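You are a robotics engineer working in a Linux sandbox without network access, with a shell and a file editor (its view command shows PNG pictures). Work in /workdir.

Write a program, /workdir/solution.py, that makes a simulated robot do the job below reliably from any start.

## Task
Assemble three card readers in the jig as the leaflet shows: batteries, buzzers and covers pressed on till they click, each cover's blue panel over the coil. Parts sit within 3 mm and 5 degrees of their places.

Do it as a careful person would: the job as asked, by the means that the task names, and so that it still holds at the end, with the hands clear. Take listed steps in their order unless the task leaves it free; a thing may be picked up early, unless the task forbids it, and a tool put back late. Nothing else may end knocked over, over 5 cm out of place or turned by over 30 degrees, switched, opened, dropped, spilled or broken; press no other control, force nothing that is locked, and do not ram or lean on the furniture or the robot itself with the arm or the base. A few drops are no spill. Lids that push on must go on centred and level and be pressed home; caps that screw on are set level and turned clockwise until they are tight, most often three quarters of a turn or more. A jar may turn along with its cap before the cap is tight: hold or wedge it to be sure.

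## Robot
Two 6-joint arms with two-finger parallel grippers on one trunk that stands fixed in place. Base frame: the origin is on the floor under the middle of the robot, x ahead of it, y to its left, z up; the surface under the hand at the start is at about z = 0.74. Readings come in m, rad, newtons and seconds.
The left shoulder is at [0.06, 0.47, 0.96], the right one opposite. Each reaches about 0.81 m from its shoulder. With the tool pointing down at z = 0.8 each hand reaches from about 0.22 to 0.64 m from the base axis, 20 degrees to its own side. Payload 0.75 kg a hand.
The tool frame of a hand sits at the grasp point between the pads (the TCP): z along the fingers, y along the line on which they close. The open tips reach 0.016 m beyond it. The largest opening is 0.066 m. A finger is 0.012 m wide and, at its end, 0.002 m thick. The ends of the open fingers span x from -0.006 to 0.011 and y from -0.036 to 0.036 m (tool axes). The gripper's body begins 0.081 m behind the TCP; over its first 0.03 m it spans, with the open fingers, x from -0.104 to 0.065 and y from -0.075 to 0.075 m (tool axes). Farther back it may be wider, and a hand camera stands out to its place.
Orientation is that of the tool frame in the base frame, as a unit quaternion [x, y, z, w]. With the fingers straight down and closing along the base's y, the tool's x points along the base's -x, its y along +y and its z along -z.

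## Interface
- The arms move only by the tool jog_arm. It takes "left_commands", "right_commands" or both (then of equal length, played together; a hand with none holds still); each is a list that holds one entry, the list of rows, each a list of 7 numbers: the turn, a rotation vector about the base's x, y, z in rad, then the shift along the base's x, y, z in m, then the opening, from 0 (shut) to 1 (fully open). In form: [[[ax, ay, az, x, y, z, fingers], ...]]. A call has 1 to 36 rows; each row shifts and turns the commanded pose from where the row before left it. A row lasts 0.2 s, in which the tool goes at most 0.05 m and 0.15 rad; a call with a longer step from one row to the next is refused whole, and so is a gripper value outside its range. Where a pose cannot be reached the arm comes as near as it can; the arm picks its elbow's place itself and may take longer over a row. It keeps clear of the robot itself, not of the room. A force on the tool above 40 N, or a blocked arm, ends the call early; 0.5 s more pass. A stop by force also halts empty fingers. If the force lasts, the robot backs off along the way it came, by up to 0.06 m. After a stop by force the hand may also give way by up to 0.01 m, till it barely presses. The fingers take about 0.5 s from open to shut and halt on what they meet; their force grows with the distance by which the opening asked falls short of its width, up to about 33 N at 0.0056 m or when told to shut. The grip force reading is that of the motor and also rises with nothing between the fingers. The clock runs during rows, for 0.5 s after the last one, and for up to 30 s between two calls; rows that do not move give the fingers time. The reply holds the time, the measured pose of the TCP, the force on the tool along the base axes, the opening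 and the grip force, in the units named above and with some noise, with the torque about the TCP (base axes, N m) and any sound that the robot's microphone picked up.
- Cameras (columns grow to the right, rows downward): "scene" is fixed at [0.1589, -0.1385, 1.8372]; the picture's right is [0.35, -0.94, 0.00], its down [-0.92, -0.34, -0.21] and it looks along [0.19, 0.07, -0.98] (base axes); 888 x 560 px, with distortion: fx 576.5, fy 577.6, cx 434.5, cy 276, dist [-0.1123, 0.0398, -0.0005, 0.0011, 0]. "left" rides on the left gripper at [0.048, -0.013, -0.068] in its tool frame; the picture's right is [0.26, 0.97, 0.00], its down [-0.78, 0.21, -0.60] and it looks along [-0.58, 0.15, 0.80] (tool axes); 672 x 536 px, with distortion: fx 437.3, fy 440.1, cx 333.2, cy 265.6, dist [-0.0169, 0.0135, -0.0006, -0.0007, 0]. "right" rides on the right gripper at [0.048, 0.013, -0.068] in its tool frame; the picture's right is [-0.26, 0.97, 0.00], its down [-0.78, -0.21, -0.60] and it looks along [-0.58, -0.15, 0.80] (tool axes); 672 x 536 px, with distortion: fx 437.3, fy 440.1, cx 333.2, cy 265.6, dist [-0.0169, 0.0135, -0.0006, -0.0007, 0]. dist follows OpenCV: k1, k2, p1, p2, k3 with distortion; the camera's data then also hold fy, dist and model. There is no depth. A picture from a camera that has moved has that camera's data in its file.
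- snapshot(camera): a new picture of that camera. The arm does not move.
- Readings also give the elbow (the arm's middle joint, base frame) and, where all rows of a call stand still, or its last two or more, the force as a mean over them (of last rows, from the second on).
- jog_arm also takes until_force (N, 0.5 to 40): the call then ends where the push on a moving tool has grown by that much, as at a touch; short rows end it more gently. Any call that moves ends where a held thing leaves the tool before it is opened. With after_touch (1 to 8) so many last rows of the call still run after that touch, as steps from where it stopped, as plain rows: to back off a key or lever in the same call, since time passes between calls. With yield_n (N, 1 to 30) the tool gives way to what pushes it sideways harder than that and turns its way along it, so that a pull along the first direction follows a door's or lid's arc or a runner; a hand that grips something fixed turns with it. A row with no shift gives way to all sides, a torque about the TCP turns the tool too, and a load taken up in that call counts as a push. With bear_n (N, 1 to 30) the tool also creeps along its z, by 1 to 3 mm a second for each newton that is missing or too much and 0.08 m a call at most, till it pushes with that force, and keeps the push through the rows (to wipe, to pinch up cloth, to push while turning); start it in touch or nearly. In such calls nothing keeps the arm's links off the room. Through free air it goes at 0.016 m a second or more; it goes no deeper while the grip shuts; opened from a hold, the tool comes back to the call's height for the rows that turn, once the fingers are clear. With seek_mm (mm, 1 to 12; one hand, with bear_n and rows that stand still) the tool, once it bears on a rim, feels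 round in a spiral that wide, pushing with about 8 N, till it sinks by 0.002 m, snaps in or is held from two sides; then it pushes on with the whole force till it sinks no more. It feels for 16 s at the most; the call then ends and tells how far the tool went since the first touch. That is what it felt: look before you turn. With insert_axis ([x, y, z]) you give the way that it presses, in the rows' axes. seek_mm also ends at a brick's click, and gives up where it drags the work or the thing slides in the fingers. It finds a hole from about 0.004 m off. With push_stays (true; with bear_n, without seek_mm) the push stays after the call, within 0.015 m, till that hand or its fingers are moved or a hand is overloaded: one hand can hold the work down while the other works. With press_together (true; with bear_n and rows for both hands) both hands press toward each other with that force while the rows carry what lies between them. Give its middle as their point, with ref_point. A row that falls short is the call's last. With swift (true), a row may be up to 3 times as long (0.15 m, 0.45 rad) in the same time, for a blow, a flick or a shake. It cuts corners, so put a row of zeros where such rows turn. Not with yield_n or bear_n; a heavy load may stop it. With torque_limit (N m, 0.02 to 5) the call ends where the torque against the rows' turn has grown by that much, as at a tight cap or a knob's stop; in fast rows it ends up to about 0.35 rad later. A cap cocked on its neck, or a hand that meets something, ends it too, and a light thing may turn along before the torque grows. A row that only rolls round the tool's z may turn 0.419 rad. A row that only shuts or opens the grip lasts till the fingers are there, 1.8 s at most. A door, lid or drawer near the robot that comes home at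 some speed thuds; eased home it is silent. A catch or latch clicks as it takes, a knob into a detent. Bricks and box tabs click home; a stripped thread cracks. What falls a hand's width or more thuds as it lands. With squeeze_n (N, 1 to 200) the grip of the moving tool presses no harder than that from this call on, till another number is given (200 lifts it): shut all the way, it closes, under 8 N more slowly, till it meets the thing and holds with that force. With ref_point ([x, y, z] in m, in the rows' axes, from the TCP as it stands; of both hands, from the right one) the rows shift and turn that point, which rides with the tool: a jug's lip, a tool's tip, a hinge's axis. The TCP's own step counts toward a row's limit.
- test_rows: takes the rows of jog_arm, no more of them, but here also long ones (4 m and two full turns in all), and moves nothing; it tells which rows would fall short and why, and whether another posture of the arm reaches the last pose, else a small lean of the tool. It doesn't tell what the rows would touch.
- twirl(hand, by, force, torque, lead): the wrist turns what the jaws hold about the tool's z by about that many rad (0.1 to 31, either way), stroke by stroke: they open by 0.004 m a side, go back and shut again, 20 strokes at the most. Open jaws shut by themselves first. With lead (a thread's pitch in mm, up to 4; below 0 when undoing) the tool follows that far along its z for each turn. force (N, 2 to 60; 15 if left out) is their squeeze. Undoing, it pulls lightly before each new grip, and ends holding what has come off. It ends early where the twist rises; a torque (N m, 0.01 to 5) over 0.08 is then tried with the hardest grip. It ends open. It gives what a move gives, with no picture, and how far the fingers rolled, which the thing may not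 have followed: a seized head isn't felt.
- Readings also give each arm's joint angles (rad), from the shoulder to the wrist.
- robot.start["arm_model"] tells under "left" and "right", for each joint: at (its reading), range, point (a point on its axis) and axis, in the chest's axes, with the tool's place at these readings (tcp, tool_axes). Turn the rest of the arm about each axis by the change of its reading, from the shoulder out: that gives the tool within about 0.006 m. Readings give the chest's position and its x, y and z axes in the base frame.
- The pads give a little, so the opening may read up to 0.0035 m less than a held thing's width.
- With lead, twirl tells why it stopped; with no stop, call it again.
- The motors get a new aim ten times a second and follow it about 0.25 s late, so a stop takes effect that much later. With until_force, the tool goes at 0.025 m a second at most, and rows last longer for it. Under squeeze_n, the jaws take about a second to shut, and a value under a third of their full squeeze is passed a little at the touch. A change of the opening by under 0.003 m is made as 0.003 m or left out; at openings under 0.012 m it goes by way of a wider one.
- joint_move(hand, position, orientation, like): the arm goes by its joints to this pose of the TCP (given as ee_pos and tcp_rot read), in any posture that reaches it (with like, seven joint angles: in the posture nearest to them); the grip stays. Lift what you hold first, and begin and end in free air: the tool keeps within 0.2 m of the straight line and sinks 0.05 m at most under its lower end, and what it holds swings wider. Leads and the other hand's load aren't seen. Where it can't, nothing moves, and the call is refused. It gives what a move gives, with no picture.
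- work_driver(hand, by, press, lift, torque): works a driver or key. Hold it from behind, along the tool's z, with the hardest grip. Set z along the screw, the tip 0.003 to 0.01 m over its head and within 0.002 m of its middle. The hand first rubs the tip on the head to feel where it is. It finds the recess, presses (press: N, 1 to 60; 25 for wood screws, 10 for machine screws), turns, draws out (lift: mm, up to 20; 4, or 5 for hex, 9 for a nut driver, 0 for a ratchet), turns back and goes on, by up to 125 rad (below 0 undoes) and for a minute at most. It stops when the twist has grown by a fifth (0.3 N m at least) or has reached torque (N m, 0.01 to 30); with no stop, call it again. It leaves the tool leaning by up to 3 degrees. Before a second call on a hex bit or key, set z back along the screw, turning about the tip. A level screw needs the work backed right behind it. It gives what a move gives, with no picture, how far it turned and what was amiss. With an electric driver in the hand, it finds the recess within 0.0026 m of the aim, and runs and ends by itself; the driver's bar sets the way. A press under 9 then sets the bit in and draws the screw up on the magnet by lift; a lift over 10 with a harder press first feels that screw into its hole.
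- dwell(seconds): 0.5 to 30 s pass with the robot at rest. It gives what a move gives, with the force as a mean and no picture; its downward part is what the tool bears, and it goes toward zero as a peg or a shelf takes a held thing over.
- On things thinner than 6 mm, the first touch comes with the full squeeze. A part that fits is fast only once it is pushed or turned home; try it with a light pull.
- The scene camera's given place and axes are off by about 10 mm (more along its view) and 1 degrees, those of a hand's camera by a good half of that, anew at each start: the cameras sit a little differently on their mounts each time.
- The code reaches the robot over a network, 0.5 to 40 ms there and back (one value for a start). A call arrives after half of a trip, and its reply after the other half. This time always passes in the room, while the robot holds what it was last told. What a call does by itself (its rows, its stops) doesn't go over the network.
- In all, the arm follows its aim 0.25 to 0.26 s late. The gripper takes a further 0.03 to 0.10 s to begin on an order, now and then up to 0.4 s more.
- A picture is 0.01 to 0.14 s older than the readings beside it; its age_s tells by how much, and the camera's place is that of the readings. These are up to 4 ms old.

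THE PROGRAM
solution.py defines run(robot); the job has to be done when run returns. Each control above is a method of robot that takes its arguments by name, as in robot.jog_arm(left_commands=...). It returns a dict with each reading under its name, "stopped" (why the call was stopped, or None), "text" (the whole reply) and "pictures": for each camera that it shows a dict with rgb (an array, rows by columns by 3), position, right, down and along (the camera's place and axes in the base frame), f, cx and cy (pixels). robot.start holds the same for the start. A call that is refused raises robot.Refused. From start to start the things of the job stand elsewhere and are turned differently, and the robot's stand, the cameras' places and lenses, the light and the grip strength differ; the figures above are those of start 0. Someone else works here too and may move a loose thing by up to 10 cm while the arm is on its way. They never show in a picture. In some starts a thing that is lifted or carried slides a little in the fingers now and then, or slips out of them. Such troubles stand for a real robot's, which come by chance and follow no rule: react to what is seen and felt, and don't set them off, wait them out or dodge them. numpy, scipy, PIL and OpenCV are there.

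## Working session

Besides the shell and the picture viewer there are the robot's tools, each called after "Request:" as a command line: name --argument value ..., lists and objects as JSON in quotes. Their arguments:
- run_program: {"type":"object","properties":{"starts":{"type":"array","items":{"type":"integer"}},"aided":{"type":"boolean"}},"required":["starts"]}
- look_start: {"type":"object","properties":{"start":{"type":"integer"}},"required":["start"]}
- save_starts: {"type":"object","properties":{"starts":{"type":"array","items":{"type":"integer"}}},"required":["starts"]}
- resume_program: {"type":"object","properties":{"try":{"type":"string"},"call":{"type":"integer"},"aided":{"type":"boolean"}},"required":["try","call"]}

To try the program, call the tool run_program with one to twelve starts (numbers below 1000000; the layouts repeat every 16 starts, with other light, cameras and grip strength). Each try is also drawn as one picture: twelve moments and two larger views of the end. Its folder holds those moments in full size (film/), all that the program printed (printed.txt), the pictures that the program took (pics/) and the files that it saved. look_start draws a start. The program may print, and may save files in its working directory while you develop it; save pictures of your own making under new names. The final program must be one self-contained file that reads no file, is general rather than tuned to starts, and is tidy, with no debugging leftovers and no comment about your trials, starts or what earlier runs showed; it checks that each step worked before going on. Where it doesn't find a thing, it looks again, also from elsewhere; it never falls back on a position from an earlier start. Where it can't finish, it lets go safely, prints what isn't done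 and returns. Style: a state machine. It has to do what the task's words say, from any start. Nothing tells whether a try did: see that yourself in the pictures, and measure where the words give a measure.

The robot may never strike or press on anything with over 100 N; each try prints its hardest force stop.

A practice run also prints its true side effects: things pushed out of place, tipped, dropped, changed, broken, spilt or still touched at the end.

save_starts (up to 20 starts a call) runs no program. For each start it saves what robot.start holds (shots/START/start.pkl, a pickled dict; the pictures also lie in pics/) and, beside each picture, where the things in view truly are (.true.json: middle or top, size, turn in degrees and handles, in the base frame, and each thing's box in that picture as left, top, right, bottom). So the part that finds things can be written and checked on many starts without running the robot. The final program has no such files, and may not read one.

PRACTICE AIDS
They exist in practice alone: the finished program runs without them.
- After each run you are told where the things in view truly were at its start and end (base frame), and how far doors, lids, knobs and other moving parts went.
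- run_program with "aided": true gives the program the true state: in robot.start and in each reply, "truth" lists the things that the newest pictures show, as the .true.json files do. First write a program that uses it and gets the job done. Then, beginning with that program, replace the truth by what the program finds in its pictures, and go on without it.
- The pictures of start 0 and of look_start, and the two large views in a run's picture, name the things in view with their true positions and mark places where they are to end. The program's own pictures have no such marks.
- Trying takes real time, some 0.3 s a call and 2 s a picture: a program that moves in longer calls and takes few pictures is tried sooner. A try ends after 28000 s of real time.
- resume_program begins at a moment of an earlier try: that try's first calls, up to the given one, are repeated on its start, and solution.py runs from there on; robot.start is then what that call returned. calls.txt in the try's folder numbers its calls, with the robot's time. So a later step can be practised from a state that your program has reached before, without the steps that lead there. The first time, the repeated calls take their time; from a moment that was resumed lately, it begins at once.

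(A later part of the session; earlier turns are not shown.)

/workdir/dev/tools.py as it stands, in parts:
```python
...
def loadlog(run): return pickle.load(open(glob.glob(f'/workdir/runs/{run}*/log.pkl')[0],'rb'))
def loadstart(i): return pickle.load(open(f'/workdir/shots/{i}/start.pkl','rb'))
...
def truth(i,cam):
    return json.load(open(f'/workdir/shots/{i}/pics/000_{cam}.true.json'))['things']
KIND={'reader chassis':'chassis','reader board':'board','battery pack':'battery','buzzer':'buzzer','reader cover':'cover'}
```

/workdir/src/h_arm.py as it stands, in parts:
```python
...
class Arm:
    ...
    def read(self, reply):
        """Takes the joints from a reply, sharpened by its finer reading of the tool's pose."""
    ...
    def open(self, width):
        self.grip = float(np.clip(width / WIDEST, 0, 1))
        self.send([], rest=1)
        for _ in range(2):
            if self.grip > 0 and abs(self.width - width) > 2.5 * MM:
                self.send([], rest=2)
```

```bash
cd /workdir; cat src/g_fit.py src/h_arm.py; cat dev/tools.py
```

```text
EDGE_NOISE = 1.2
SHAPE_ERROR = spread_of(0.15, 0.15)
RANDOM = np.random.default_rng(0)


class Fit:
    """A shape's pose in the camera's frame, fitted to a picture's edges under a prior about `expected`."""

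    def __init__(self, view, shape, others, start, expected, prior, reaches, open_air=False):
        pose, outline, stiffness = start, None, np.linalg.inv(prior)
        for number, reach in enumerate(reaches):
            if number % 2 == 0:
                outline = Outline(view, [(shape, pose)] + others, 0)
            found, normals, weight = outline.match(view, pose, reach)
            counted = outline.open_air if open_air else np.ones(len(weight), bool)
            for _ in range(4):
                miss, rates = edge_terms(view, pose, outline.points, found, normals)
                trust = counted * weight / (1 + (miss / (0.3 * reach)) ** 2) ** 1.5 / EDGE_NOISE ** 2
                self.information, away = rates.T @ (rates * trust[:, None]), six_of(inv(expected) @ pose)
                self.pull = self.information @ away - rates.T @ (trust * miss)
                pose = pose @ step(np.linalg.solve(self.information + stiffness, self.pull) - away)
        self.pose, self.count = pose, counted.sum()
        self.surprise = away @ stiffness @ away
        self.quality = (counted & (np.abs(miss) < 1.2) & (weight > 0.1)).sum() / max(self.count, 1)
        self.merit = self.quality * min(1, self.count / 25) - 0.003 * self.surprise


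def likely_starts(view, outline, pose, prior, rates, spread):
    """Searches the prior by sampling for poses at which the outline meets many edges."""
    reach = int(min(3.5 * spread + 4, 110))
    response = outline.responses(view, pose, reach)[2]
    response = np.minimum(response / np.clip(0.22 * norm(outline.change), 4, 25)[:, None], 1).astype(np.float32)
    root, rows = np.linalg.cholesky(prior), np.arange(len(rates))
    samples, moves = 1.3 * RANDOM.normal(size=(2500, 6)), rates @ root
    for scale in (0.4, 0.2, 0.1, 0.05):
        width = max(1, min(round(0.6 * scale * spread), 8))
        soft = cv2.blur(cv2.dilate(response, np.ones((1, 2 * width + 1), np.uint8)), (2 * width + 1, 1))
        columns = np.clip(np.round(samples @ moves.T).astype(int) + reach + 1, 0, 2 * reach + 2)
        scores = soft[rows, columns].mean(1) - 0.003 * (samples ** 2).sum(1)
        elite = samples[np.argsort(-scores)[:40]]
        samples = np.vstack([elite, np.repeat(elite, 25, 0) + scale * RANDOM.normal(size=(1000, 6))])
    distinct = []
    for sample in elite:
        if all(np.abs(moves @ (sample - other)).mean() > 3 for other in distinct):
            distinct.append(sample)
    return [pose @ step(root @ sample) for sample in distinct[:2]]


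def fit_shape(view, shape, others, expected, prior):
    """The best fit of a shape near its expected pose, or None if too little of it shows."""
    outline = Outline(view, [(shape, expected)] + others, 0, pitch=9 if shape.radius > 0.03 else 5)
    if len(outline.points) < 8:
        return None
    pixels, normals, _ = outline.responses(view, expected, 0)
    rates = edge_terms(view, expected, outline.points, pixels, normals)[1]
    spread = np.sqrt(np.percentile(((rates @ prior) * rates).sum(1), 80))
    fits = [Fit(view, shape, others, expected, expected, prior, (np.clip(round(2 * spread), 4, 9), 4, 3))]
    if spread > 2 or fits[0].quality < 0.55:
        reaches = (10, 6, 4, 3, 3) if spread > 8 else (5, 4, 3)
        fits += [Fit(view, shape, others, start, expected, prior, reaches)
                 for start in likely_starts(view, outline, expected, prior, rates, max(spread, 2))]
    return max(fits, key=lambda fit: fit.merit)


def colour_check(view, shape, others, pose):
    """The share of a shape that should show in a picture, and how well the colours there agree with it."""
    corners = carry(pose, np.vstack(shape.corners))
    flat = np.clip(corners[:, :2] / np.maximum(corners[:, 2:], 0.02), -1.3, 1.3)
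    grid = np.meshgrid(*np.linspace(flat.min(0), flat.max(0), 24).T)
    rays = np.c_[grid[0].ravel(), grid[1].ravel(), np.ones(24 * 24)]
    depth, paint = first_hits([(shape, pose)], rays)[:2]
    pixels = view.pixels(rays)
    shown = (depth < first_hits(others, rays)[0]) & view.inside(pixels, 2)
    if shown.sum() < 4:
        return 0.0, 0.0
    columns, rows = np.round(pixels[shown]).astype(int).T
    agreement = np.zeros(len(rows))
    for name, classes in LOOKS_LIKE.items():
        agreement += (paint[shown] == PAINT_INDEX[name]) * sum(view.chances[c][rows, columns] for c in classes)
    return shown.sum() / np.isfinite(depth).sum(), agreement.mean()


def fit_fingers(view, shape, given):
    """The tool's pose in the camera's frame, from the dark outline of the open fingers."""
    light = cv2.GaussianBlur(view.rgb.max(2).astype(np.float32), (0, 0), 1.5)
    dark = np.clip((0.5 * np.percentile(light, 70) - light) / 15, -1, 1)[:400:4, ::4]

    def cover(pose):
        mask = fill_shape(np.zeros(dark.shape, np.uint8), shape, pose, lambda points: view.pixels(points) / 4)
        return dark[mask > 0].sum()

    pose = given
    for stride, counts in ((5 * MM, (3, 3, 6)), (2 * MM, (2, 2, 3))):
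        shifts = np.stack(np.meshgrid(*(np.arange(-n, n + 1) for n in counts)), -1).reshape(-1, 3) * stride
        pose = max((shifted(pose, shift) for shift in shifts), key=cover)
    pose = Fit(view, shape, [], pose, pose, np.diag(spread_of(8, 0.05) ** 2), (20, 12, 8, 6), open_air=True).pose
    return Fit(view, shape, [], pose, given, np.diag(spread_of(10, 0.5) ** 2), (6, 4, 3, 3), open_air=True)


# ------------------------------------------------------------------ belief

class Belief:
    """A Kalman filter over the joints' offsets, the cameras' mounts and the poses of all things."""

    def __init__(self):
        self.members, self.covariance = [], np.zeros((0, 0))

    def slot(self, member):
        return 6 * self.members.index(member) + np.arange(6)

    def reset(self, member, spread):
        if member not in self.members:
            self.members.append(member)
            self.covariance = np.pad(self.covariance, (0, 6))
        slot = self.slot(member)
        self.covariance[slot] = self.covariance[:, slot] = 0
        self.loosen(member, spread)

    def loosen(self, member, spread):
        slot = self.slot(member)
        self.covariance[np.ix_(slot, slot)] += np.diag(spread ** 2) if spread.ndim == 1 else spread

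    def forget(self, member):
        slot = self.slot(member)
        self.covariance = np.delete(np.delete(self.covariance, slot, 0), slot, 1)
        self.members.remove(member)

    def matrix(self, rates):
        matrix = np.zeros((6, len(self.covariance)))
        for member, block in rates:
            matrix[:, self.slot(member)] += block
        return matrix

    def doubt(self, rates):
        matrix = self.matrix(rates)
        return matrix @ self.covariance @ matrix.T

    def fuse(self, rates, information, pull, floor=SHAPE_ERROR):
        """Takes in a measurement of a pose that depends on the members by `rates`."""
        soften = np.linalg.inv(np.eye(6) + information * floor ** 2)
        information, pull, matrix = soften @ information, soften @ pull, self.matrix(rates)
        link = self.covariance @ matrix.T
        gain = link @ np.linalg.inv(np.eye(6) + information @ matrix @ link)
        self.covariance -= gain @ information @ link.T
        self.covariance = (self.covariance + self.covariance.T) / 2
        for member, change in zip(self.members, (gain @ pull).reshape(-1, 6)):
            member.value = member.value + change if member.value.ndim == 1 else member.value @ step(change)


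class Estimate:
    """A pose, or six numbers, that the belief keeps up to date."""

    def __init__(self, belief, value, spread):
        self.value = value
        belief.reset(self, spread)


class Thing(Estimate):
    """The jig or a part. Its value is its pose in the base frame or, while it is held, in the tool's."""

    def __init__(self, belief, kind, pose, spread):
        super().__init__(belief, pose, spread)
        self.kind, self.shape = kind, SHAPES[kind]
        self.holder, self.seat, self.failures = None, None, 0

    @property
    def pose(self):
        return self.value if self.holder is None else self.holder.tool() @ self.value

    @property
    def middle(self):
        return carry(self.pose, self.shape.middle)


# -------------------------------------------------------------------- arms

WIDEST = 0.066
STIFFNESS = np.array([43.0, 265.0, 227.0, 10.0, 37.0, 10.0])
OFFSET_SPREAD = np.array([25, 10, 12, 60, 25, 25]) * 1e-3
OFFSET_DRIFT = np.array([0.4, 0.4, 0.6, 0.8, 0.8, 0.8]) * 1e-3
ERROR_WEIGHTS = np.array([1, 1, 1, 0.05, 0.05, 0.1])


class Trouble(Exception):
    """A step did not work out."""


class Arm:
    """One arm with its camera. Poses are the true ones, as far as the belief knows them."""

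    def __init__(self, robot, name, belief):
        self.robot, self.name, self.belief = robot, name, belief
        self.side = 1 if name == 'left' else -1
        start = robot.start
        self.kinematics = Kinematics(np.add(start['arm_model'][name]['point'][1], start['chest position']))
        self.offsets = Estimate(belief, np.zeros(6), OFFSET_SPREAD)
        self.read(start)
        given = inv(self.kinematics.tool(self.joints)) @ View(start['pictures'][name]).given
        self.mount = Estimate(belief, given, spread_of((5, 5, 10), 0.5))
        self.aim, self.grip, self.held, self.sounds = self.joints.copy(), 1.0, None, []
        self.sag = np.array([0, 19, 4, 0, 2, 0]) * 1e-3
        self.play = np.array([2.5, 14, 7, 3, 3, 3]) * 1e-3
        self.bench_colour, self.calibrated = None, False

    def read(self, reply):
        """Takes the joints from a reply, sharpened by its finer reading of the tool's pose."""
        self.reply, self.width = reply, reply[f'{self.name}_gripper_width']
        joints = np.array(reply[f'{self.name}_joint angles'])[JOINT_SLOTS] * JOINT_SIGNS[self.name]
        told = frame(reply[f'{self.name}_ee_pos'], Rotation.from_quat(reply[f'{self.name}_tcp_rot']).as_matrix())
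        weights = np.repeat([6.0, 0.5], 3)
        rates = self.kinematics.jacobian(joints) * weights[:, None]
        error = pose_error(self.kinematics.tool(joints), told) * weights
        self.joints = joints + np.linalg.solve(rates.T @ rates + np.eye(6), rates.T @ error)

    def tool(self, joints=None):
        return self.kinematics.tool((self.joints if joints is None else joints) + self.offsets.value)

    def camera(self):
        return self.tool() @ self.mount.value

    def rates(self, pose):
        """How a frame that rides with the tool steps, in its own axes, when the joints turn."""
        rates = self.kinematics.jacobian(self.joints + self.offsets.value, pose[:3, 3])
        return np.vstack([pose[:3, :3].T @ rates[:3], pose[:3, :3].T @ rates[3:]])

    def solve(self, poses):
        return self.kinematics.solve(poses) - self.offsets.value

    def reaches(self, poses, slack=0.0):
        joints = self.solve(poses)
        return ((joints > JOINT_LOW - slack) & (joints < JOINT_HIGH + slack)).all(-1)

    def scale(self, joints):
        """The shoulder's sag and friction grow with the weight that it bears."""
        lever = 0.62 * np.sin(joints[1] + UPPER_BEND) + 0.38 * np.sin(joints[1] + joints[2])
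        return np.array([1, max(0.35, 1.2 * lever), 1, 1, 1, 1])

    def aim_for(self, joints, change):
        """The aim that brings the joints to rest here, against friction, when they come by this change."""
        return joints + self.scale(joints) * (self.play * np.clip(change / 0.0008, -1, 1) - self.sag)

    def send(self, aims, rest=0):
        """Moves the aim through these joints and waits `rest` rows. False if the robot ended the call early."""
        rows, before = [], self.joints
        for aim in aims:
            aim = np.clip(aim, JOINT_LOW - [0.04, 0.04, 0.16, 0.04, 0.15, 0.06], JOINT_HIGH + 0.06)
            whole = pose_error(self.kinematics.tool(self.aim), self.kinematics.tool(aim))
            count = int(max(norm(whole[:3]) / 0.04, norm(whole[3:]) / 0.13, np.abs(aim - self.aim).max() / 0.2)) + 1
            poses = [self.kinematics.tool(joints) for joints in np.linspace(self.aim, aim, count + 1)]
            rows += [[*np.roll(pose_error(a, b), 3), self.grip] for a, b in zip(poses, poses[1:])]
            self.aim = aim
        rows += [[0.0] * 6 + [self.grip]] * rest
        for first in range(0, len(rows), 36):
            reply = self.robot.jog_arm(**{f'{self.name}_commands': [np.array(rows[first:first + 36]).tolist()]})
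            self.read(reply)
            self.sounds += [line for line in reply['text'].splitlines() if 'sound' in line or 'heard' in line]
            if reply['stopped'] or 'out of reach' in reply['text']:
                self.aim = self.joints.copy()
                return False
        self.belief.loosen(self.offsets, OFFSET_DRIFT * min(1.0, norm(self.joints - before)) ** 0.5)
        return True

    def follow(self, path, rest=1):
        """Goes through a list of joint angles."""
        changes = np.diff([self.joints, *path], axis=0)
        if not self.send([self.aim_for(joints, change) for joints, change in zip(path, changes)], rest):
            raise Trouble(f'the {self.name} arm was stopped on its way')

    def settle(self, goal, point=None, tolerance=0.5 * MM, height=MM, tries=5):
        """Brings the tool, and above all a point that rides with it, to a pose close by. Returns the error left."""
        point = np.zeros(3) if point is None else point
        for attempt in range(tries + 1):
            here = self.tool() @ frame(point)
            error = pose_error(here, goal @ frame(point))
            worst = max(norm(error[:2]) / tolerance, abs(error[2]) / height, abs(error[5]) * 0.06 / tolerance,
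                        norm(error[3:5]) * 0.035 / tolerance)
            if worst < 1 or attempt == tries or (attempt > 1 and norm(error[:3]) > 5 * MM):
                return error
            rates = self.kinematics.jacobian(self.joints + self.offsets.value, here[:3, 3]) * ERROR_WEIGHTS[:, None]
            change = np.linalg.solve(rates.T @ rates + 0.012 ** 2 * np.eye(6), rates.T @ (error * ERROR_WEIGHTS))
            wanted = self.joints + change
            self.follow([wanted], rest=int(norm(error[:3]) > 3 * MM))
            missed = np.clip(self.joints - wanted, -0.006, 0.006)
            self.sag += 0.5 * missed * (np.abs(change) > 0.0008)

    def lean(self, joints, point, force):
        """The aim at which the arm, held at these joints, pushes down with a force at a point."""
        torque = self.kinematics.jacobian(joints + self.offsets.value, point)[:3].T @ (-force * UP)
        return self.aim_for(joints, torque * 0.002) + torque / STIFFNESS

    def relax(self):
        self.send([self.aim_for(self.joints, np.zeros(6))])

    def open(self, width):
        self.grip = float(np.clip(width / WIDEST, 0, 1))
        self.send([], rest=1)
        for _ in range(2):
            if self.grip > 0 and abs(self.width - width) > 2.5 * MM:
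                self.send([], rest=2)
import sys,os,pickle,json,glob,time
for _f in sorted(glob.glob('/workdir/src/*.py')):
    exec(compile(open(_f).read(),_f,'exec'))
np.set_printoptions(precision=3,suppress=True,linewidth=200)
def loadlog(run): return pickle.load(open(glob.glob(f'/workdir/runs/{run}*/log.pkl')[0],'rb'))
def loadstart(i): return pickle.load(open(f'/workdir/shots/{i}/start.pkl','rb'))
def toolpose(l,h): return frame(l[h+'_ee_pos'],Rotation.from_quat(l[h+'_tcp_rot']).as_matrix())
def draw(view,items,f=2,crop=None,flip=True):
    """items: list of (pixels, colour)"""
    im=cv2.resize(view.rgb[:,:,::-1],None,fx=f,fy=f,interpolation=cv2.INTER_CUBIC)
    for px,col in items:
        for p in (px+0.5)*f-0.5:
            if np.all(np.abs(p)<5000): cv2.circle(im,(int(round(p[0]*16)),int(round(p[1]*16))),14,col,-1,cv2.LINE_AA,4)
    if crop is not None:
        x0,y0,x1,y1=(np.array(crop)*f).astype(int); im=im[max(y0,0):y1,max(x0,0):x1]
    return np.ascontiguousarray(im[::-1,::-1]) if flip else im
def grid(ims,cols,out,w=None):
    if w: ims=[cv2.resize(i,(w,int(i.shape[0]*w/i.shape[1])),interpolation=cv2.INTER_AREA) for i in ims]
    H=max(i.shape[0] for i in ims); W=max(i.shape[1] for i in ims)
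    ims=[np.pad(i,((0,H-i.shape[0]),(0,W-i.shape[1]),(0,0))) for i in ims]
    while len(ims)%cols: ims.append(ims[0]*0)
    cv2.imwrite('/workdir/v/'+out,np.vstack([np.hstack(ims[i:i+cols]) for i in range(0,len(ims),cols)]))
def ortho(view,pose,z,x0,x1,y0,y1,s=10,ticks=5):
    """rectified picture of plane z (mm) of the shape frame; pose = shape in camera"""
    X,Y=np.meshgrid(np.arange(x0*s,x1*s)/s,np.arange(y1*s,y0*s,-1)/s)
    px=view.pixels(carry(pose,np.stack([X,Y,np.full_like(X,z)],-1)*MM))
    im=cv2.remap(view.rgb[:,:,::-1],px.astype(np.float32),None,cv2.INTER_CUBIC)
    for x in range(int(np.ceil(x0/ticks))*ticks,x1,ticks):
        for y in range(int(np.ceil(y0/ticks))*ticks,y1,ticks):
            cv2.circle(im,((x-x0)*s,(y1-y)*s),1,(0,0,255),-1)
        if x%(2*ticks)==0: cv2.putText(im,str(x),((x-x0)*s-8,12),0,0.45,(0,0,255))
    for y in range(int(np.ceil(y0/ticks))*ticks,y1,ticks):
        if y%(2*ticks)==0: cv2.putText(im,str(y),(0,(y1-y)*s+4),0,0.45,(0,0,255))
    return im
def bundle(build,params,free,views,poses,reaches=(8,5,3,3,2),occl=None,prior=0.3,pitch=5,verbose=True,anchor=None,air=False):
    """joint fit of shape parameters and per-view poses"""
    params=dict(params); poses=list(poses)
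    for reach in reaches:
        shape=build(params); obs=[]
        for k,v in enumerate(views):
            o=Outline(v,[(shape,poses[k])]+(occl[k] if occl else []),0,pitch); f_,n_,w_=o.match(v,poses[k],reach); obs.append((o,f_,n_,w_*o.open_air if air else w_))
        for it in range(3):
            shape=build(params); alt=[build({**params,n:params[n]+0.01}) for n in free]
            n=len(free)+6*len(views); H=np.zeros((n,n)); g=np.zeros(n); ms=[]
            for k,v in enumerate(views):
                o,found,nor,w=obs[k]
                P=shape.along(o.edge,o.fraction)[0]
                miss,J=edge_terms(v,poses[k],P,found,nor)
                Jp=np.array([((a.along(o.edge,o.fraction)[0]-P)*J[:,:3]).sum(1)/0.01 for a in alt]).reshape(len(free),len(P)).T
                w=w/(1+(miss/(0.25*reach))**2)**1.5; A=np.c_[Jp,J]; ix=np.r_[:len(free),len(free)+6*k+np.arange(6)]
                H[np.ix_(ix,ix)]+=A.T@(A*w[:,None]); g[ix]+=A.T@(w*miss); ms.append((len(miss),np.mean((np.abs(miss)<1)&(obs[k][3]>0.1))))
            H[np.diag_indices(n)]+=np.r_[np.full(len(free),1/prior**2),np.tile([1e4]*3+[300]*3,len(views))]
            if anchor is not None:
                for k in range(len(views)):
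                    ix=len(free)+6*k+np.arange(6); wv=1/np.array(anchor[1])**2; H[ix,ix]+=wv; g[ix]+=wv*six_of(inv(anchor[0][k])@poses[k])
            d=-np.linalg.solve(H,g)
            for i,nm in enumerate(free): params[nm]+=d[i]
            for k in range(len(views)): poses[k]=poses[k]@step(d[len(free)+6*k:][:6])
    if verbose:
        sd=np.sqrt(np.diag(np.linalg.inv(H)))
        print(' '.join('%d:%.2f'%m for m in ms)); print(', '.join('%s=%.2f(%.2f)'%(nm,params[nm],sd[i]) for i,nm in enumerate(free)))
    return params,poses
def pnp(v,obj,px,flipped=True):
    px=np.array(px,float)
    if flipped: px=v.size-1-px
    ok,r,t=cv2.solvePnP(np.array(obj,float)*MM,v.rays(px)[:,:2].copy(),np.eye(3),None,flags=cv2.SOLVEPNP_SQPNP)
    return frame(t[:,0],spin(r[:,0]))
def coarse(v,scene,k=0,R=70):
    """image-plane translation search"""
    sh,pose=scene[k]; o=Outline(v,scene,k,8); px,n,resp=o.responses(v,pose,int(R*1.42)); c=resp.shape[1]//2
    resp=cv2.GaussianBlur(np.minimum(resp/np.clip(0.22*norm(o.change),4,25)[:,None],1).astype(np.float32),(15,1),2.5)
    d=np.stack(np.meshgrid(np.arange(-R,R+1,2),np.arange(-R,R+1,2)),-1).reshape(-1,2)
    sc=resp[np.arange(len(px)),np.round(d@n.T).astype(int)+c].sum(1); b=d[sc.argmax()]
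    a=unit(pose[:3,3]); b2=unit(v.rays([v.pixels(pose[:3,3])+b])[0]); return frame(rotation=spin(np.cross(a,b2)))@pose
def refine(v,scene,k=0,reaches=(12,8,5,3),sig=(.02,.1)):
    sh,pose=scene[k]; p0=pose; scene=list(scene)
    for reach in reaches:
        scene[k]=(sh,pose); o=Outline(v,scene,k); f,n,w=o.match(v,pose,reach)
        for it in range(4):
            m,J=edge_terms(v,pose,o.points,f,n); ww=w/(1+(m/(0.3*reach))**2)**1.5; W=1/np.repeat(sig,3)**2*10
            pose=pose@step(-np.linalg.solve(J.T@(J*ww[:,None])+np.diag(W),J.T@(ww*m)+W*six_of(inv(p0)@pose)))
    return pose,np.mean((np.abs(m)<1)&(w>.1))
def fingers(w):
    s=Shape(); Lg=50
    for sg in (1,-1):
        def sec(d):
            o=rect(-1.53-.36*d,8.5+.2*d,w/2+.1*d,w/2+1.67+.43*d)
            return o if sg>0 else (o*[1,-1])[::-1]
        s.prism('finger',sec(Lg),16-Lg,16,sec(0)); s.prism('finger',sec(Lg+12),4-Lg,16-Lg,sec(Lg),edges=False)
    return s.done()
_FP=pickle.load(open('/workdir/dev/fing2.pkl','rb'))[1]
def toolincam(start,h): return _FP[2*start+(h=='right')]@frame([-.0035,0,0])
def logviews(run,idx,start=0):
    L=loadlog(run); V=[]
    for i in idx:
        h=L[i]['cam']; v=View(L[i]['reply']['pictures'][h]); v.hand=h; v.last=L[i]['last']
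        M=frame([0.0473,-0.0128,-0.0675] if h=='left' else [0.0473,0.0127,-0.0687],(inv(toolpose(v.last,h))@v.given)[:3,:3])
        v.tool=v.given@inv(M); v.pose=v.tool@inv(toolincam(start,h)); v.fing=(fingers(v.last[h+'_gripper_width']*1e3),toolincam(start,h)); V.append(v)
    return V
MOUNT={'left':frame([0.0473,-0.0128,-0.0675],Rotation.from_matrix(np.array([[.256,.9667,0],np.cross([-.5763,.1525,.8028],[.256,.9667,0]),[-.5763,.1525,.8028]]).T).as_matrix()),
 'right':frame([0.0473,0.0127,-0.0687],Rotation.from_matrix(np.array([[-.257,.9665,0],np.cross([-.5763,-.1535,.8027],[-.257,.9665,0]),[-.5763,-.1535,.8027]]).T).as_matrix())}
KS={h:Kinematics([0.06,y,0.96]) for h,y in (('left',.47),('right',-.47))}
def prep(pic,h,tic,w=0.066,bench=None):
    v=View(pic); v.hand=h; v.tool=v.given@inv(MOUNT[h]); v.pose=v.tool@inv(tic); v.fing=(fingers_shape(w),tic)
    m=fill_shape(np.zeros(v.rgb.shape[:2],np.uint8),v.fing[0],tic,v.pixels); v.clear=1-cv2.dilate(m,np.ones((7,7),np.uint8)).astype(np.float32)
    f=colour_features(v.rgb); v.bench=bench_colour(f,bench); v.feat=f-v.bench; v.chances=colour_chances(f,v.bench); return v
def truth(i,cam):
    return json.load(open(f'/workdir/shots/{i}/pics/000_{cam}.true.json'))['things']
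KIND={'reader chassis':'chassis','reader board':'board','battery pack':'battery','buzzer':'buzzer','reader cover':'cover'}
```

View /workdir/start0/pics/000_scene.png

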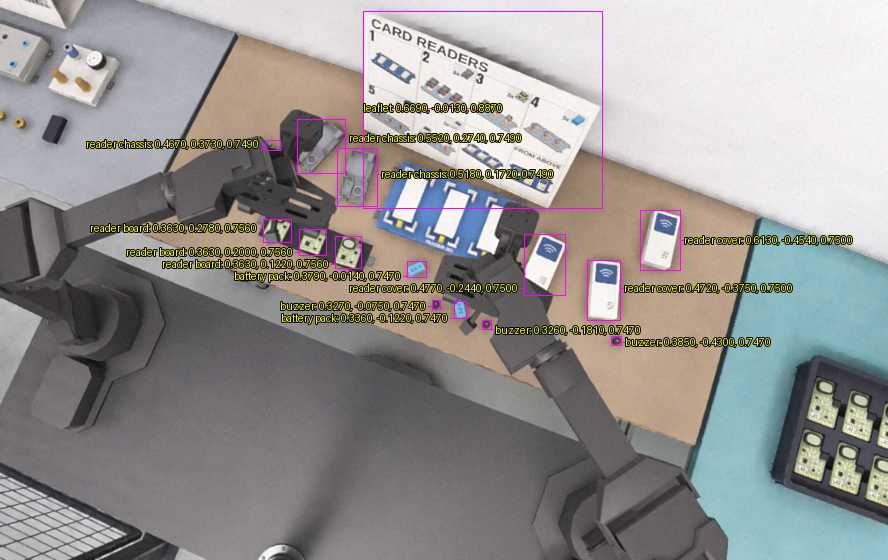

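View /workdir/start0/pics/000_left.png

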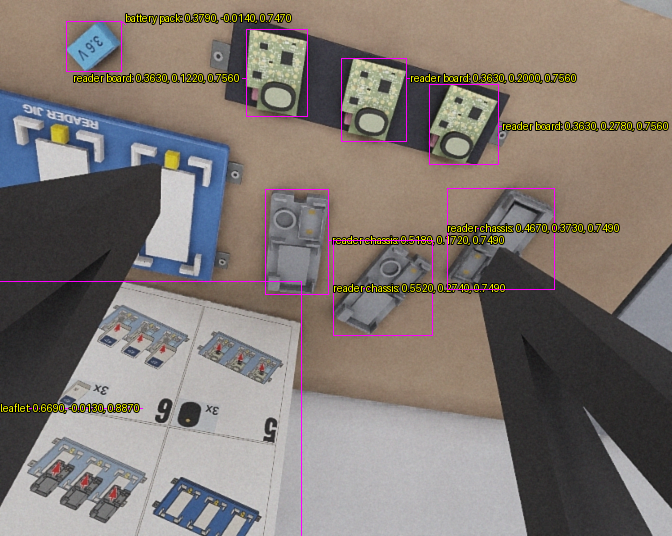

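```bash
cd /workdir; cat dev/d1.py; cat dev/base1.py; cat > /tmp/a.py <<'E'
exec(open('/workdir/dev/tools.py').read())
s=loadstart(0); print(s.keys()); print(s['text'][:1500] if 'text' in s else None)
print(json.dumps(truth(0,'scene'))[:1500])
L=loadlog('006_start3')
for e in L[:3]: print({k:(v if k not in('reply','last') else None) for k,v in e.items()})
print(L[1]['reply'].keys()); print(L[1]['reply']['text'])
E
python3 /tmp/a.py; ls runs/006_start3 runs/006_start3/*/ | head -50
```

```text
exec(open('/workdir/dev/tools.py').read())
ims=[]
for i in [int(a) for a in sys.argv[1:]]:
    s=loadstart(i)
    for h in ('left','right'):
        t0=time.time(); v=prep(s['pictures'][h],h,toolincam(i,h)); items=[]; T=truth(i,h); out=[]
        for kind in SHAPES:
            yaws={'jig':np.radians(np.arange(-102,-77,4)),'buzzer':[0],'battery':np.radians(np.arange(0,180,12))}.get(kind,np.radians(np.arange(0,360,10)))
            for sc,P in candidates(v,kind,(0.2,-0.62),(0.75,0.62),frame([0,0,0.751 if kind=='board' else 0.74]),yaws,('black','table') if kind=='board' else ('table',)):
                scene=[(SHAPES[kind],inv(v.pose)@P),v.fing]; p,q=refine(v,scene,0,(10,6,4,3)); W=v.pose@p
                tt=[t for t in T if KIND.get(t['name'])==kind]; d=[norm(np.array(t['centre'][:2])-W[:2,3]) for t in tt]
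                e=(min(d)*1e3,wrap(yaw_of(W)-tt[np.argmin(d)]['yaw']*DEG)/DEG) if tt else (-1,0)
                out.append('%s %.2f/%.2f e%.0f/%.0f'%(kind[:4],sc,q,*e)); scene[0]=(scene[0][0],p)
                items.append((v.pixels(carry(p,Outline(v,scene,0).points)),(0,255,0) if q>.5 else (0,0,255)))
        print(i,h,'%.1fs'%(time.time()-t0),[KIND.get(t['name'],'-')[:4] for t in T],'\n    ',' | '.join(out)); ims.append(draw(v,items,1))
grid(ims[:6],3,'a.png',w=600)

import pickle, time, os
class X:
    def __init__(s, robot):
        s.r=robot; s.last=robot.start; s.log=[]; s.K={h:Kinematics([0.06,y,0.96]) for h,y in (('left',.47),('right',-.47))}
        s.cmd={h:s.K[h].solve(s.pose(h)) for h in s.K}; s.g={'left':1.0,'right':1.0}
        s.rec('start',None,robot.start)
    def pose(s,h): return frame(s.last[h+'_ee_pos'],Rotation.from_quat(s.last[h+'_tcp_rot']).as_matrix())
    def rec(s,kind,h,r,**k):
        s.log.append(dict(kind=kind,hand=h,reply={a:b for a,b in r.items() if a!='arm_model'},cmd={a:b.copy() for a,b in s.cmd.items()},wall=time.time(),**k))
    def jm(s,h,P):
        s.last=s.r.joint_move(hand=h,position=P[:3,3].tolist(),orientation=Rotation.from_matrix(P[:3,:3]).as_quat().tolist()); s.cmd[h]=s.K[h].solve(P); s.rec('jm',h,s.last)
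    def rows(s,h,q,nmin=1):
        K=s.K[h]; n=nmin
        while True:
            P=[K.tool(s.cmd[h]+(q-s.cmd[h])*k/n) for k in range(n+1)]
            R=np.array([np.r_[turn_of(b[:3,:3]@a[:3,:3].T),b[:3,3]-a[:3,3],s.g[h]] for a,b in zip(P,P[1:])])
            if norm(R[:,:3]).max()<0.145 and norm(R[:,3:6]).max()<0.045: return R
            n+=1
    def goq(s,h,q,nmin=1,still=0,**k):
        R=s.rows(h,q,nmin).tolist()+[[0]*6+[s.g[h]]]*still
        s.last=s.r.jog_arm(**{h+'_commands':[R]},**k); s.cmd[h]=np.array(q); s.rec('jog',h,s.last,n=len(R))
        if s.last['stopped'] or any('reach' in a for a in s.last): print('!!',s.last['text'])
    def go(s,h,P,**k): s.goq(h,s.K[h].solve(P),**k)
    def snap(s,h,tag=''):
        r=s.r.snapshot(camera=h); s.rec('snap',h,r,last=s.last,tag=tag); return r
    def save(s): pickle.dump(s.log,open('log.pkl','wb'))
CAM={'left':(np.array([0.0473,-0.0128,-0.0675]),np.array([-0.5763,0.1525,0.8028])),'right':(np.array([0.0473,0.0127,-0.0687]),np.array([-0.5763,-0.1535,0.8027]))}
dict_keys(['stopped', 'text', 't', 'left_ee_pos', 'left_tcp_rot', 'left_force', 'left_torque', 'left_gripper_width', 'left_grip_force', 'left_joint angles', 'left_elbow', 'right_ee_pos', 'right_tcp_rot', 'right_force', 'right_torque', 'right_gripper_width', 'right_grip_force', 'right_joint angles', 'right_elbow', 'chest position', 'chest axes', 'pictures', 'arm_model'])
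t: 0.0
left_ee_pos: [0.3215, 0.1462, 1.06]
left_tcp_rot: [0.002, 1.0, 0.006, -0.005]
left_force: [-0.4, 0.0, -0.7]
left_torque: [-0.01, 0.05, -0.01]
left_gripper_width: 0.066
left_grip_force: 0.1
left_joint angles: [0.892, 0.206, 0.0, 1.304, 0.0, 1.648, 0.888]
left_elbow: [0.1349, 0.3768, 1.241]
right_ee_pos: [0.3122, -0.1652, 1.0406]
right_tcp_rot: [-0.002, 1.0, -0.005, -0.004]
right_force: [-0.4, -0.3, -0.3]
right_torque: [-0.03, -0.01, 0.01]
right_gripper_width: 0.066
right_grip_force: 0.0
right_joint angles: [0.88, 0.133, 0.0, 1.47, 0.002, 1.553, 0.874]
right_elbow: [0.1229, -0.3942, 1.2498]
chest position: [-0.0, 0.0001, 0.9601]
chest axes: [[1.0, 0.0, 0.0], [0.0, 1.0, 0.0], [0.0, 0.0, 1.0]]
[{"name": "reader chassis", "centre": [0.518, 0.172, 0.749], "size": [0.054, 0.112, 0.018], "yaw": -83.0, "tilt": 0, "foot_top_z": [0.74, 0.758], "box": [337, 148, 377, 206]}, {"name": "reader board", "centre": [0.363, 0.278, 0.756], "size": [0.042, 0.056, 0.01], "yaw": -93.0, "tilt": 0, "foot_top_z": [0.751, 0.761], "box": [263, 219, 291, 242]}, {"name": "reader chassis", "centre": [0.552, 0.274, 0.749], "size": [0.054, 0.112, 0.018], "yaw": -108.0, "tilt": 0, "foot_top_z": [0.74, 0.758], "box": [297, 119, 345, 173]}, {"name": "reader board", "centre": [0.363, 0.2, 0.756], "size": [0.042, 0.056, 0.01], "yaw": -88.0, "tilt": 0, "foot_top_z": [0.751, 0.761], "box": [299, 229, 326, 255]}, {"name": "reader chassis", "centre": [0.467, 0.373, 0.749], "size": [0.054, 0.112, 0.018], "yaw": 82.0, "tilt": 0, "foot_top_z": [0.74, 0.758], "box": [265, 140, 280, 150]}, {"name": "reader board", "centre": [0.363, 0.122, 0.756], "size": [0.042, 0.056, 0.01], "yaw": -86.0, "tilt": 0, "foot_top_z": [0.751, 0.761], "box": [335, 236, 361, 268]}, {"name": "battery pack", "centre": [0.336, -0.122, 0.747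], "size": [0.018, 0.032, 0.015], "yaw": -59.0, "tilt": 0, "foot_top_z": [0.74, 0.755], "box": [454, 301, 466, 318]}, {"name": "buzzer", "centre": [0.326, -0.181, 0.747], "size": [0.016, 0.016, 0.014], "yaw": 144.0, "tilt": 0, "foot_top_z": [0.74, 0.754], "box": [482, 320, 491, 329]}, {"name": "reader cover", "centre": [0.477, -0.244, 0.75], "size": [0.054, 0.112, 0.021], "yaw": -94.0, "tilt": 0, "
{'kind': 'start', 'hand': None, 'reply': None, 'cmd': {'left': array([-0.887,  0.18 ,  1.363,  0.001,  1.616, -0.885]), 'right': array([0.928, 0.389, 1.248, 0.001, 1.521, 0.924])}, 'wall': 1798101822.4221334}
{'kind': 'jm', 'hand': 'left', 'reply': None, 'cmd': {'left': array([-0.284, -0.338,  2.121,  0.   ,  1.359, -0.284]), 'right': array([0.928, 0.389, 1.248, 0.001, 1.521, 0.924])}, 'wall': 1798101824.0830083}
{'kind': 'jm', 'hand': 'right', 'reply': None, 'cmd': {'left': array([-0.284, -0.338,  2.121,  0.   ,  1.359, -0.284]), 'right': array([ 0.284, -0.338,  2.121, -0.   ,  1.359,  0.284])}, 'wall': 1798101825.266192}
dict_keys(['stopped', 'text', 't', 'left_ee_pos', 'left_tcp_rot', 'left_force', 'left_torque', 'left_gripper_width', 'left_grip_force', 'left_joint angles', 'left_elbow', 'right_ee_pos', 'right_tcp_rot', 'right_force', 'right_torque', 'right_gripper_width', 'right_grip_force', 'right_joint angles', 'right_elbow', 'chest position', 'chest axes', 'truth', 'pictures'])
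t: 1.6
left_ee_pos: [0.3001, 0.3996, 0.9967]
left_tcp_rot: [0.0, 1.0, 0.003, -0.007]
left_force: [7.0, -3.3, 2.2]
left_torque: [-0.01, 0.2, 0.05]
left_gripper_width: 0.0659
left_grip_force: 0.0
left_joint angles: [0.286, -0.323, 0.0, 2.119, -0.002, 1.361, 0.286]
left_elbow: [0.023, 0.4811, 1.263]
right_ee_pos: [0.3384, -0.0974, 0.9957]
right_tcp_rot: [-0.002, 1.0, -0.006, -0.005]
right_force: [-2.7, -2.9, -1.4]
right_torque: [0.14, -0.12, 0.0]
right_gripper_width: 0.0659
right_grip_force: 0.1
right_joint angles: [0.929, 0.389, 0.0, 1.246, 0.002, 1.522, 0.925]
right_elbow: [0.1611, -0.3351, 1.2148]
chest position: [-0.0, -0.0, 0.9601]
chest axes: [[1.0, 0.0001, 0.0], [-0.0001, 1.0, 0.0], [0.0, 0.0, 1.0]]
runs/006_start3:
calls.txt
film
film.png
log.pkl
pics
printed.txt
solution.py

runs/006_start3/film/:
00_0s.png
01_11s.png
02_26s.png
03_36s.png
04_52s.png
05_63s.png
06_78s.png
07_89s.png
08_106s.png
09_118s.png
10_140s.png
11_155s.png

runs/006_start3/pics/:
000_left.json
000_left.png
000_right.json
000_right.png
000_scene.json
000_scene.png
```

```bash
cd /workdir; ls runs/005_start1/pics | head -8; ls runs/005_start1/pics | wc -l; du -sh runs; df -h /workdir | tail -1; free -g | head -2; head -8 runs/005_start1/calls.txt; cat > /tmp/a.py <<'E'
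exec(open('/workdir/dev/tools.py').read())
for i in range(16):
    T={}
    for c in ('scene','left','right'):
        for t in truth(i,c): T[(t['name'],tuple(t['centre']))]=t
    s=loadstart(i)
    print(i,len([k for k in T if k[0] in KIND]),sorted({(t['name'][-5:],t['foot_top_z'][0]) for t in T.values() if t['name'] in ('reader board','buzzer')}),[t['centre'] for t in T.values() if t['name']=='leaflet'],s['chest position'],s['left_ee_pos'],s['right_ee_pos'],s['arm_model']['left']['point'][1])
E
python3 /tmp/a.py; cat runs/005_start1/pics/001_*.json | head -c 900
```

```text
000_left.json
000_left.png
000_right.json
000_right.png
000_scene.json
000_scene.png
057_left.json
057_left.png
110
438M	runs
/dev/vda        252G  1.9G   80G   3% /
               total        used        free      shared  buff/cache   available
Mem:               3           0           3           0           0           3
1 1.6 s joint_move
2 3.5 s joint_move
3 5.7 s jog_arm
4 6.4 s jog_arm
5 7.2 s jog_arm
6 7.9 s jog_arm
7 8.7 s jog_arm
8 9.4 s jog_arm
0 15 [('board', 0.751), ('uzzer', 0.74)] [[0.669, -0.013, 0.887]] [-0.0, 0.0001, 0.9601] [0.3215, 0.1462, 1.06] [0.3122, -0.1652, 1.0406] [0.06, 0.47, 0.0]
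1 15 [('board', 0.751), ('uzzer', 0.74)] [[0.685, 0.058, 0.887]] [-0.0001, 0.0001, 0.9602] [0.3044, 0.1797, 1.0737] [0.3465, -0.064, 0.9919] [0.06, 0.47, 0.0]
2 15 [('board', 0.751), ('uzzer', 0.74)] [[0.682, 0.06, 0.887]] [-0.0001, -0.0, 0.96] [0.3521, 0.3003, 1.0506] [0.3521, 0.0137, 0.9525] [0.06, 0.47, 0.0]
3 15 [('board', 0.751), ('uzzer', 0.74)] [[0.666, 0.025, 0.887]] [-0.0, -0.0, 0.9601] [0.3183, 0.1533, 1.0533] [0.3385, -0.0975, 0.9957] [0.06, 0.47, 0.0]
4 15 [('board', 0.751), ('uzzer', 0.74)] [[0.722, -0.071, 0.887]] [-0.0001, 0.0, 0.9602] [0.3626, 0.2065, 1.0018] [0.3438, -0.0761, 1.029] [0.06, 0.47, 0.0]
5 15 [('board', 0.751), ('uzzer', 0.74)] [[0.687, -0.097, 0.887]] [0.0001, -0.0001, 0.96] [0.378, 0.1767, 0.9863] [0.3863, -0.1556, 0.9551] [0.06, 0.47, 0.0]
6 15 [('board', 0.751), ('uzzer', 0.74)] [[0.611, -0.088, 0.887]] [-0.0, 0.0001, 0.9599] [0.3457, 0.0647, 0.9896] [0.3981, -0.2676, 1.0155] [0.06, 0.47, 0.0]
7 15 [('board', 0.751), ('uzzer', 0.74)] [[0.672, -0.104, 0.887]] [0.0, -0.0001, 0.9599] [0.3425, 0.0839, 1.0363] [0.383, -0.2222, 1.0119] [0.06, 0.47, 0.0]
8 15 [('board', 0.751), ('uzzer', 0.74)] [[0.613, 0.06, 0.887]] [0.0, 0.0001, 0.9599] [0.3566, 0.3106, 1.06] [0.3522, -0.0173, 0.9534] [0.06, 0.47, 0.0]
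9 15 [('board', 0.751), ('uzzer', 0.74)] [[0.675, -0.003, 0.887]] [0.0, -0.0001, 0.96] [0.3221, 0.1453, 1.0019] [0.2696, -0.1028, 1.0621] [0.06, 0.47, 0.0]
10 15 [('board', 0.751), ('uzzer', 0.74)] [[0.627, 0.028, 0.887]] [-0.0, -0.0, 0.9599] [0.4222, 0.2896, 0.9957] [0.3482, -0.0543, 1.0132] [0.06, 0.47, 0.0]
11 15 [('board', 0.751), ('uzzer', 0.74)] [[0.732, -0.14, 0.887]] [-0.0001, -0.0, 0.96] [0.3862, 0.2398, 1.0297] [0.3318, -0.1198, 1.0221] [0.06, 0.47, 0.0]
12 15 [('board', 0.751), ('uzzer', 0.74)] [[0.632, -0.09, 0.887]] [-0.0001, -0.0, 0.9601] [0.2604, 0.1259, 1.0794] [0.3275, -0.1306, 1.0139] [0.06, 0.47, 0.0]
13 15 [('board', 0.751), ('uzzer', 0.74)] [[0.688, 0.041, 0.887]] [0.0, -0.0, 0.96] [0.3299, 0.1258, 1.0442] [0.3238, -0.14, 0.9923] [0.06, 0.47, 0.0]
14 15 [('board', 0.751), ('uzzer', 0.74)] [[0.729, -0.058, 0.887]] [-0.0, 0.0002, 0.9599] [0.2804, 0.0709, 1.0646] [0.4474, -0.2691, 0.9824] [0.06, 0.47, 0.0]
15 15 [('board', 0.751), ('uzzer', 0.74)] [[0.673, -0.041, 0.887]] [0.0, -0.0001, 0.96] [0.3645, 0.2027, 0.994] [0.337, -0.1027, 1.0138] [0.06, 0.47, 0.0]cat: 'runs/005_start1/pics/001_*.json': No such file or directory
```

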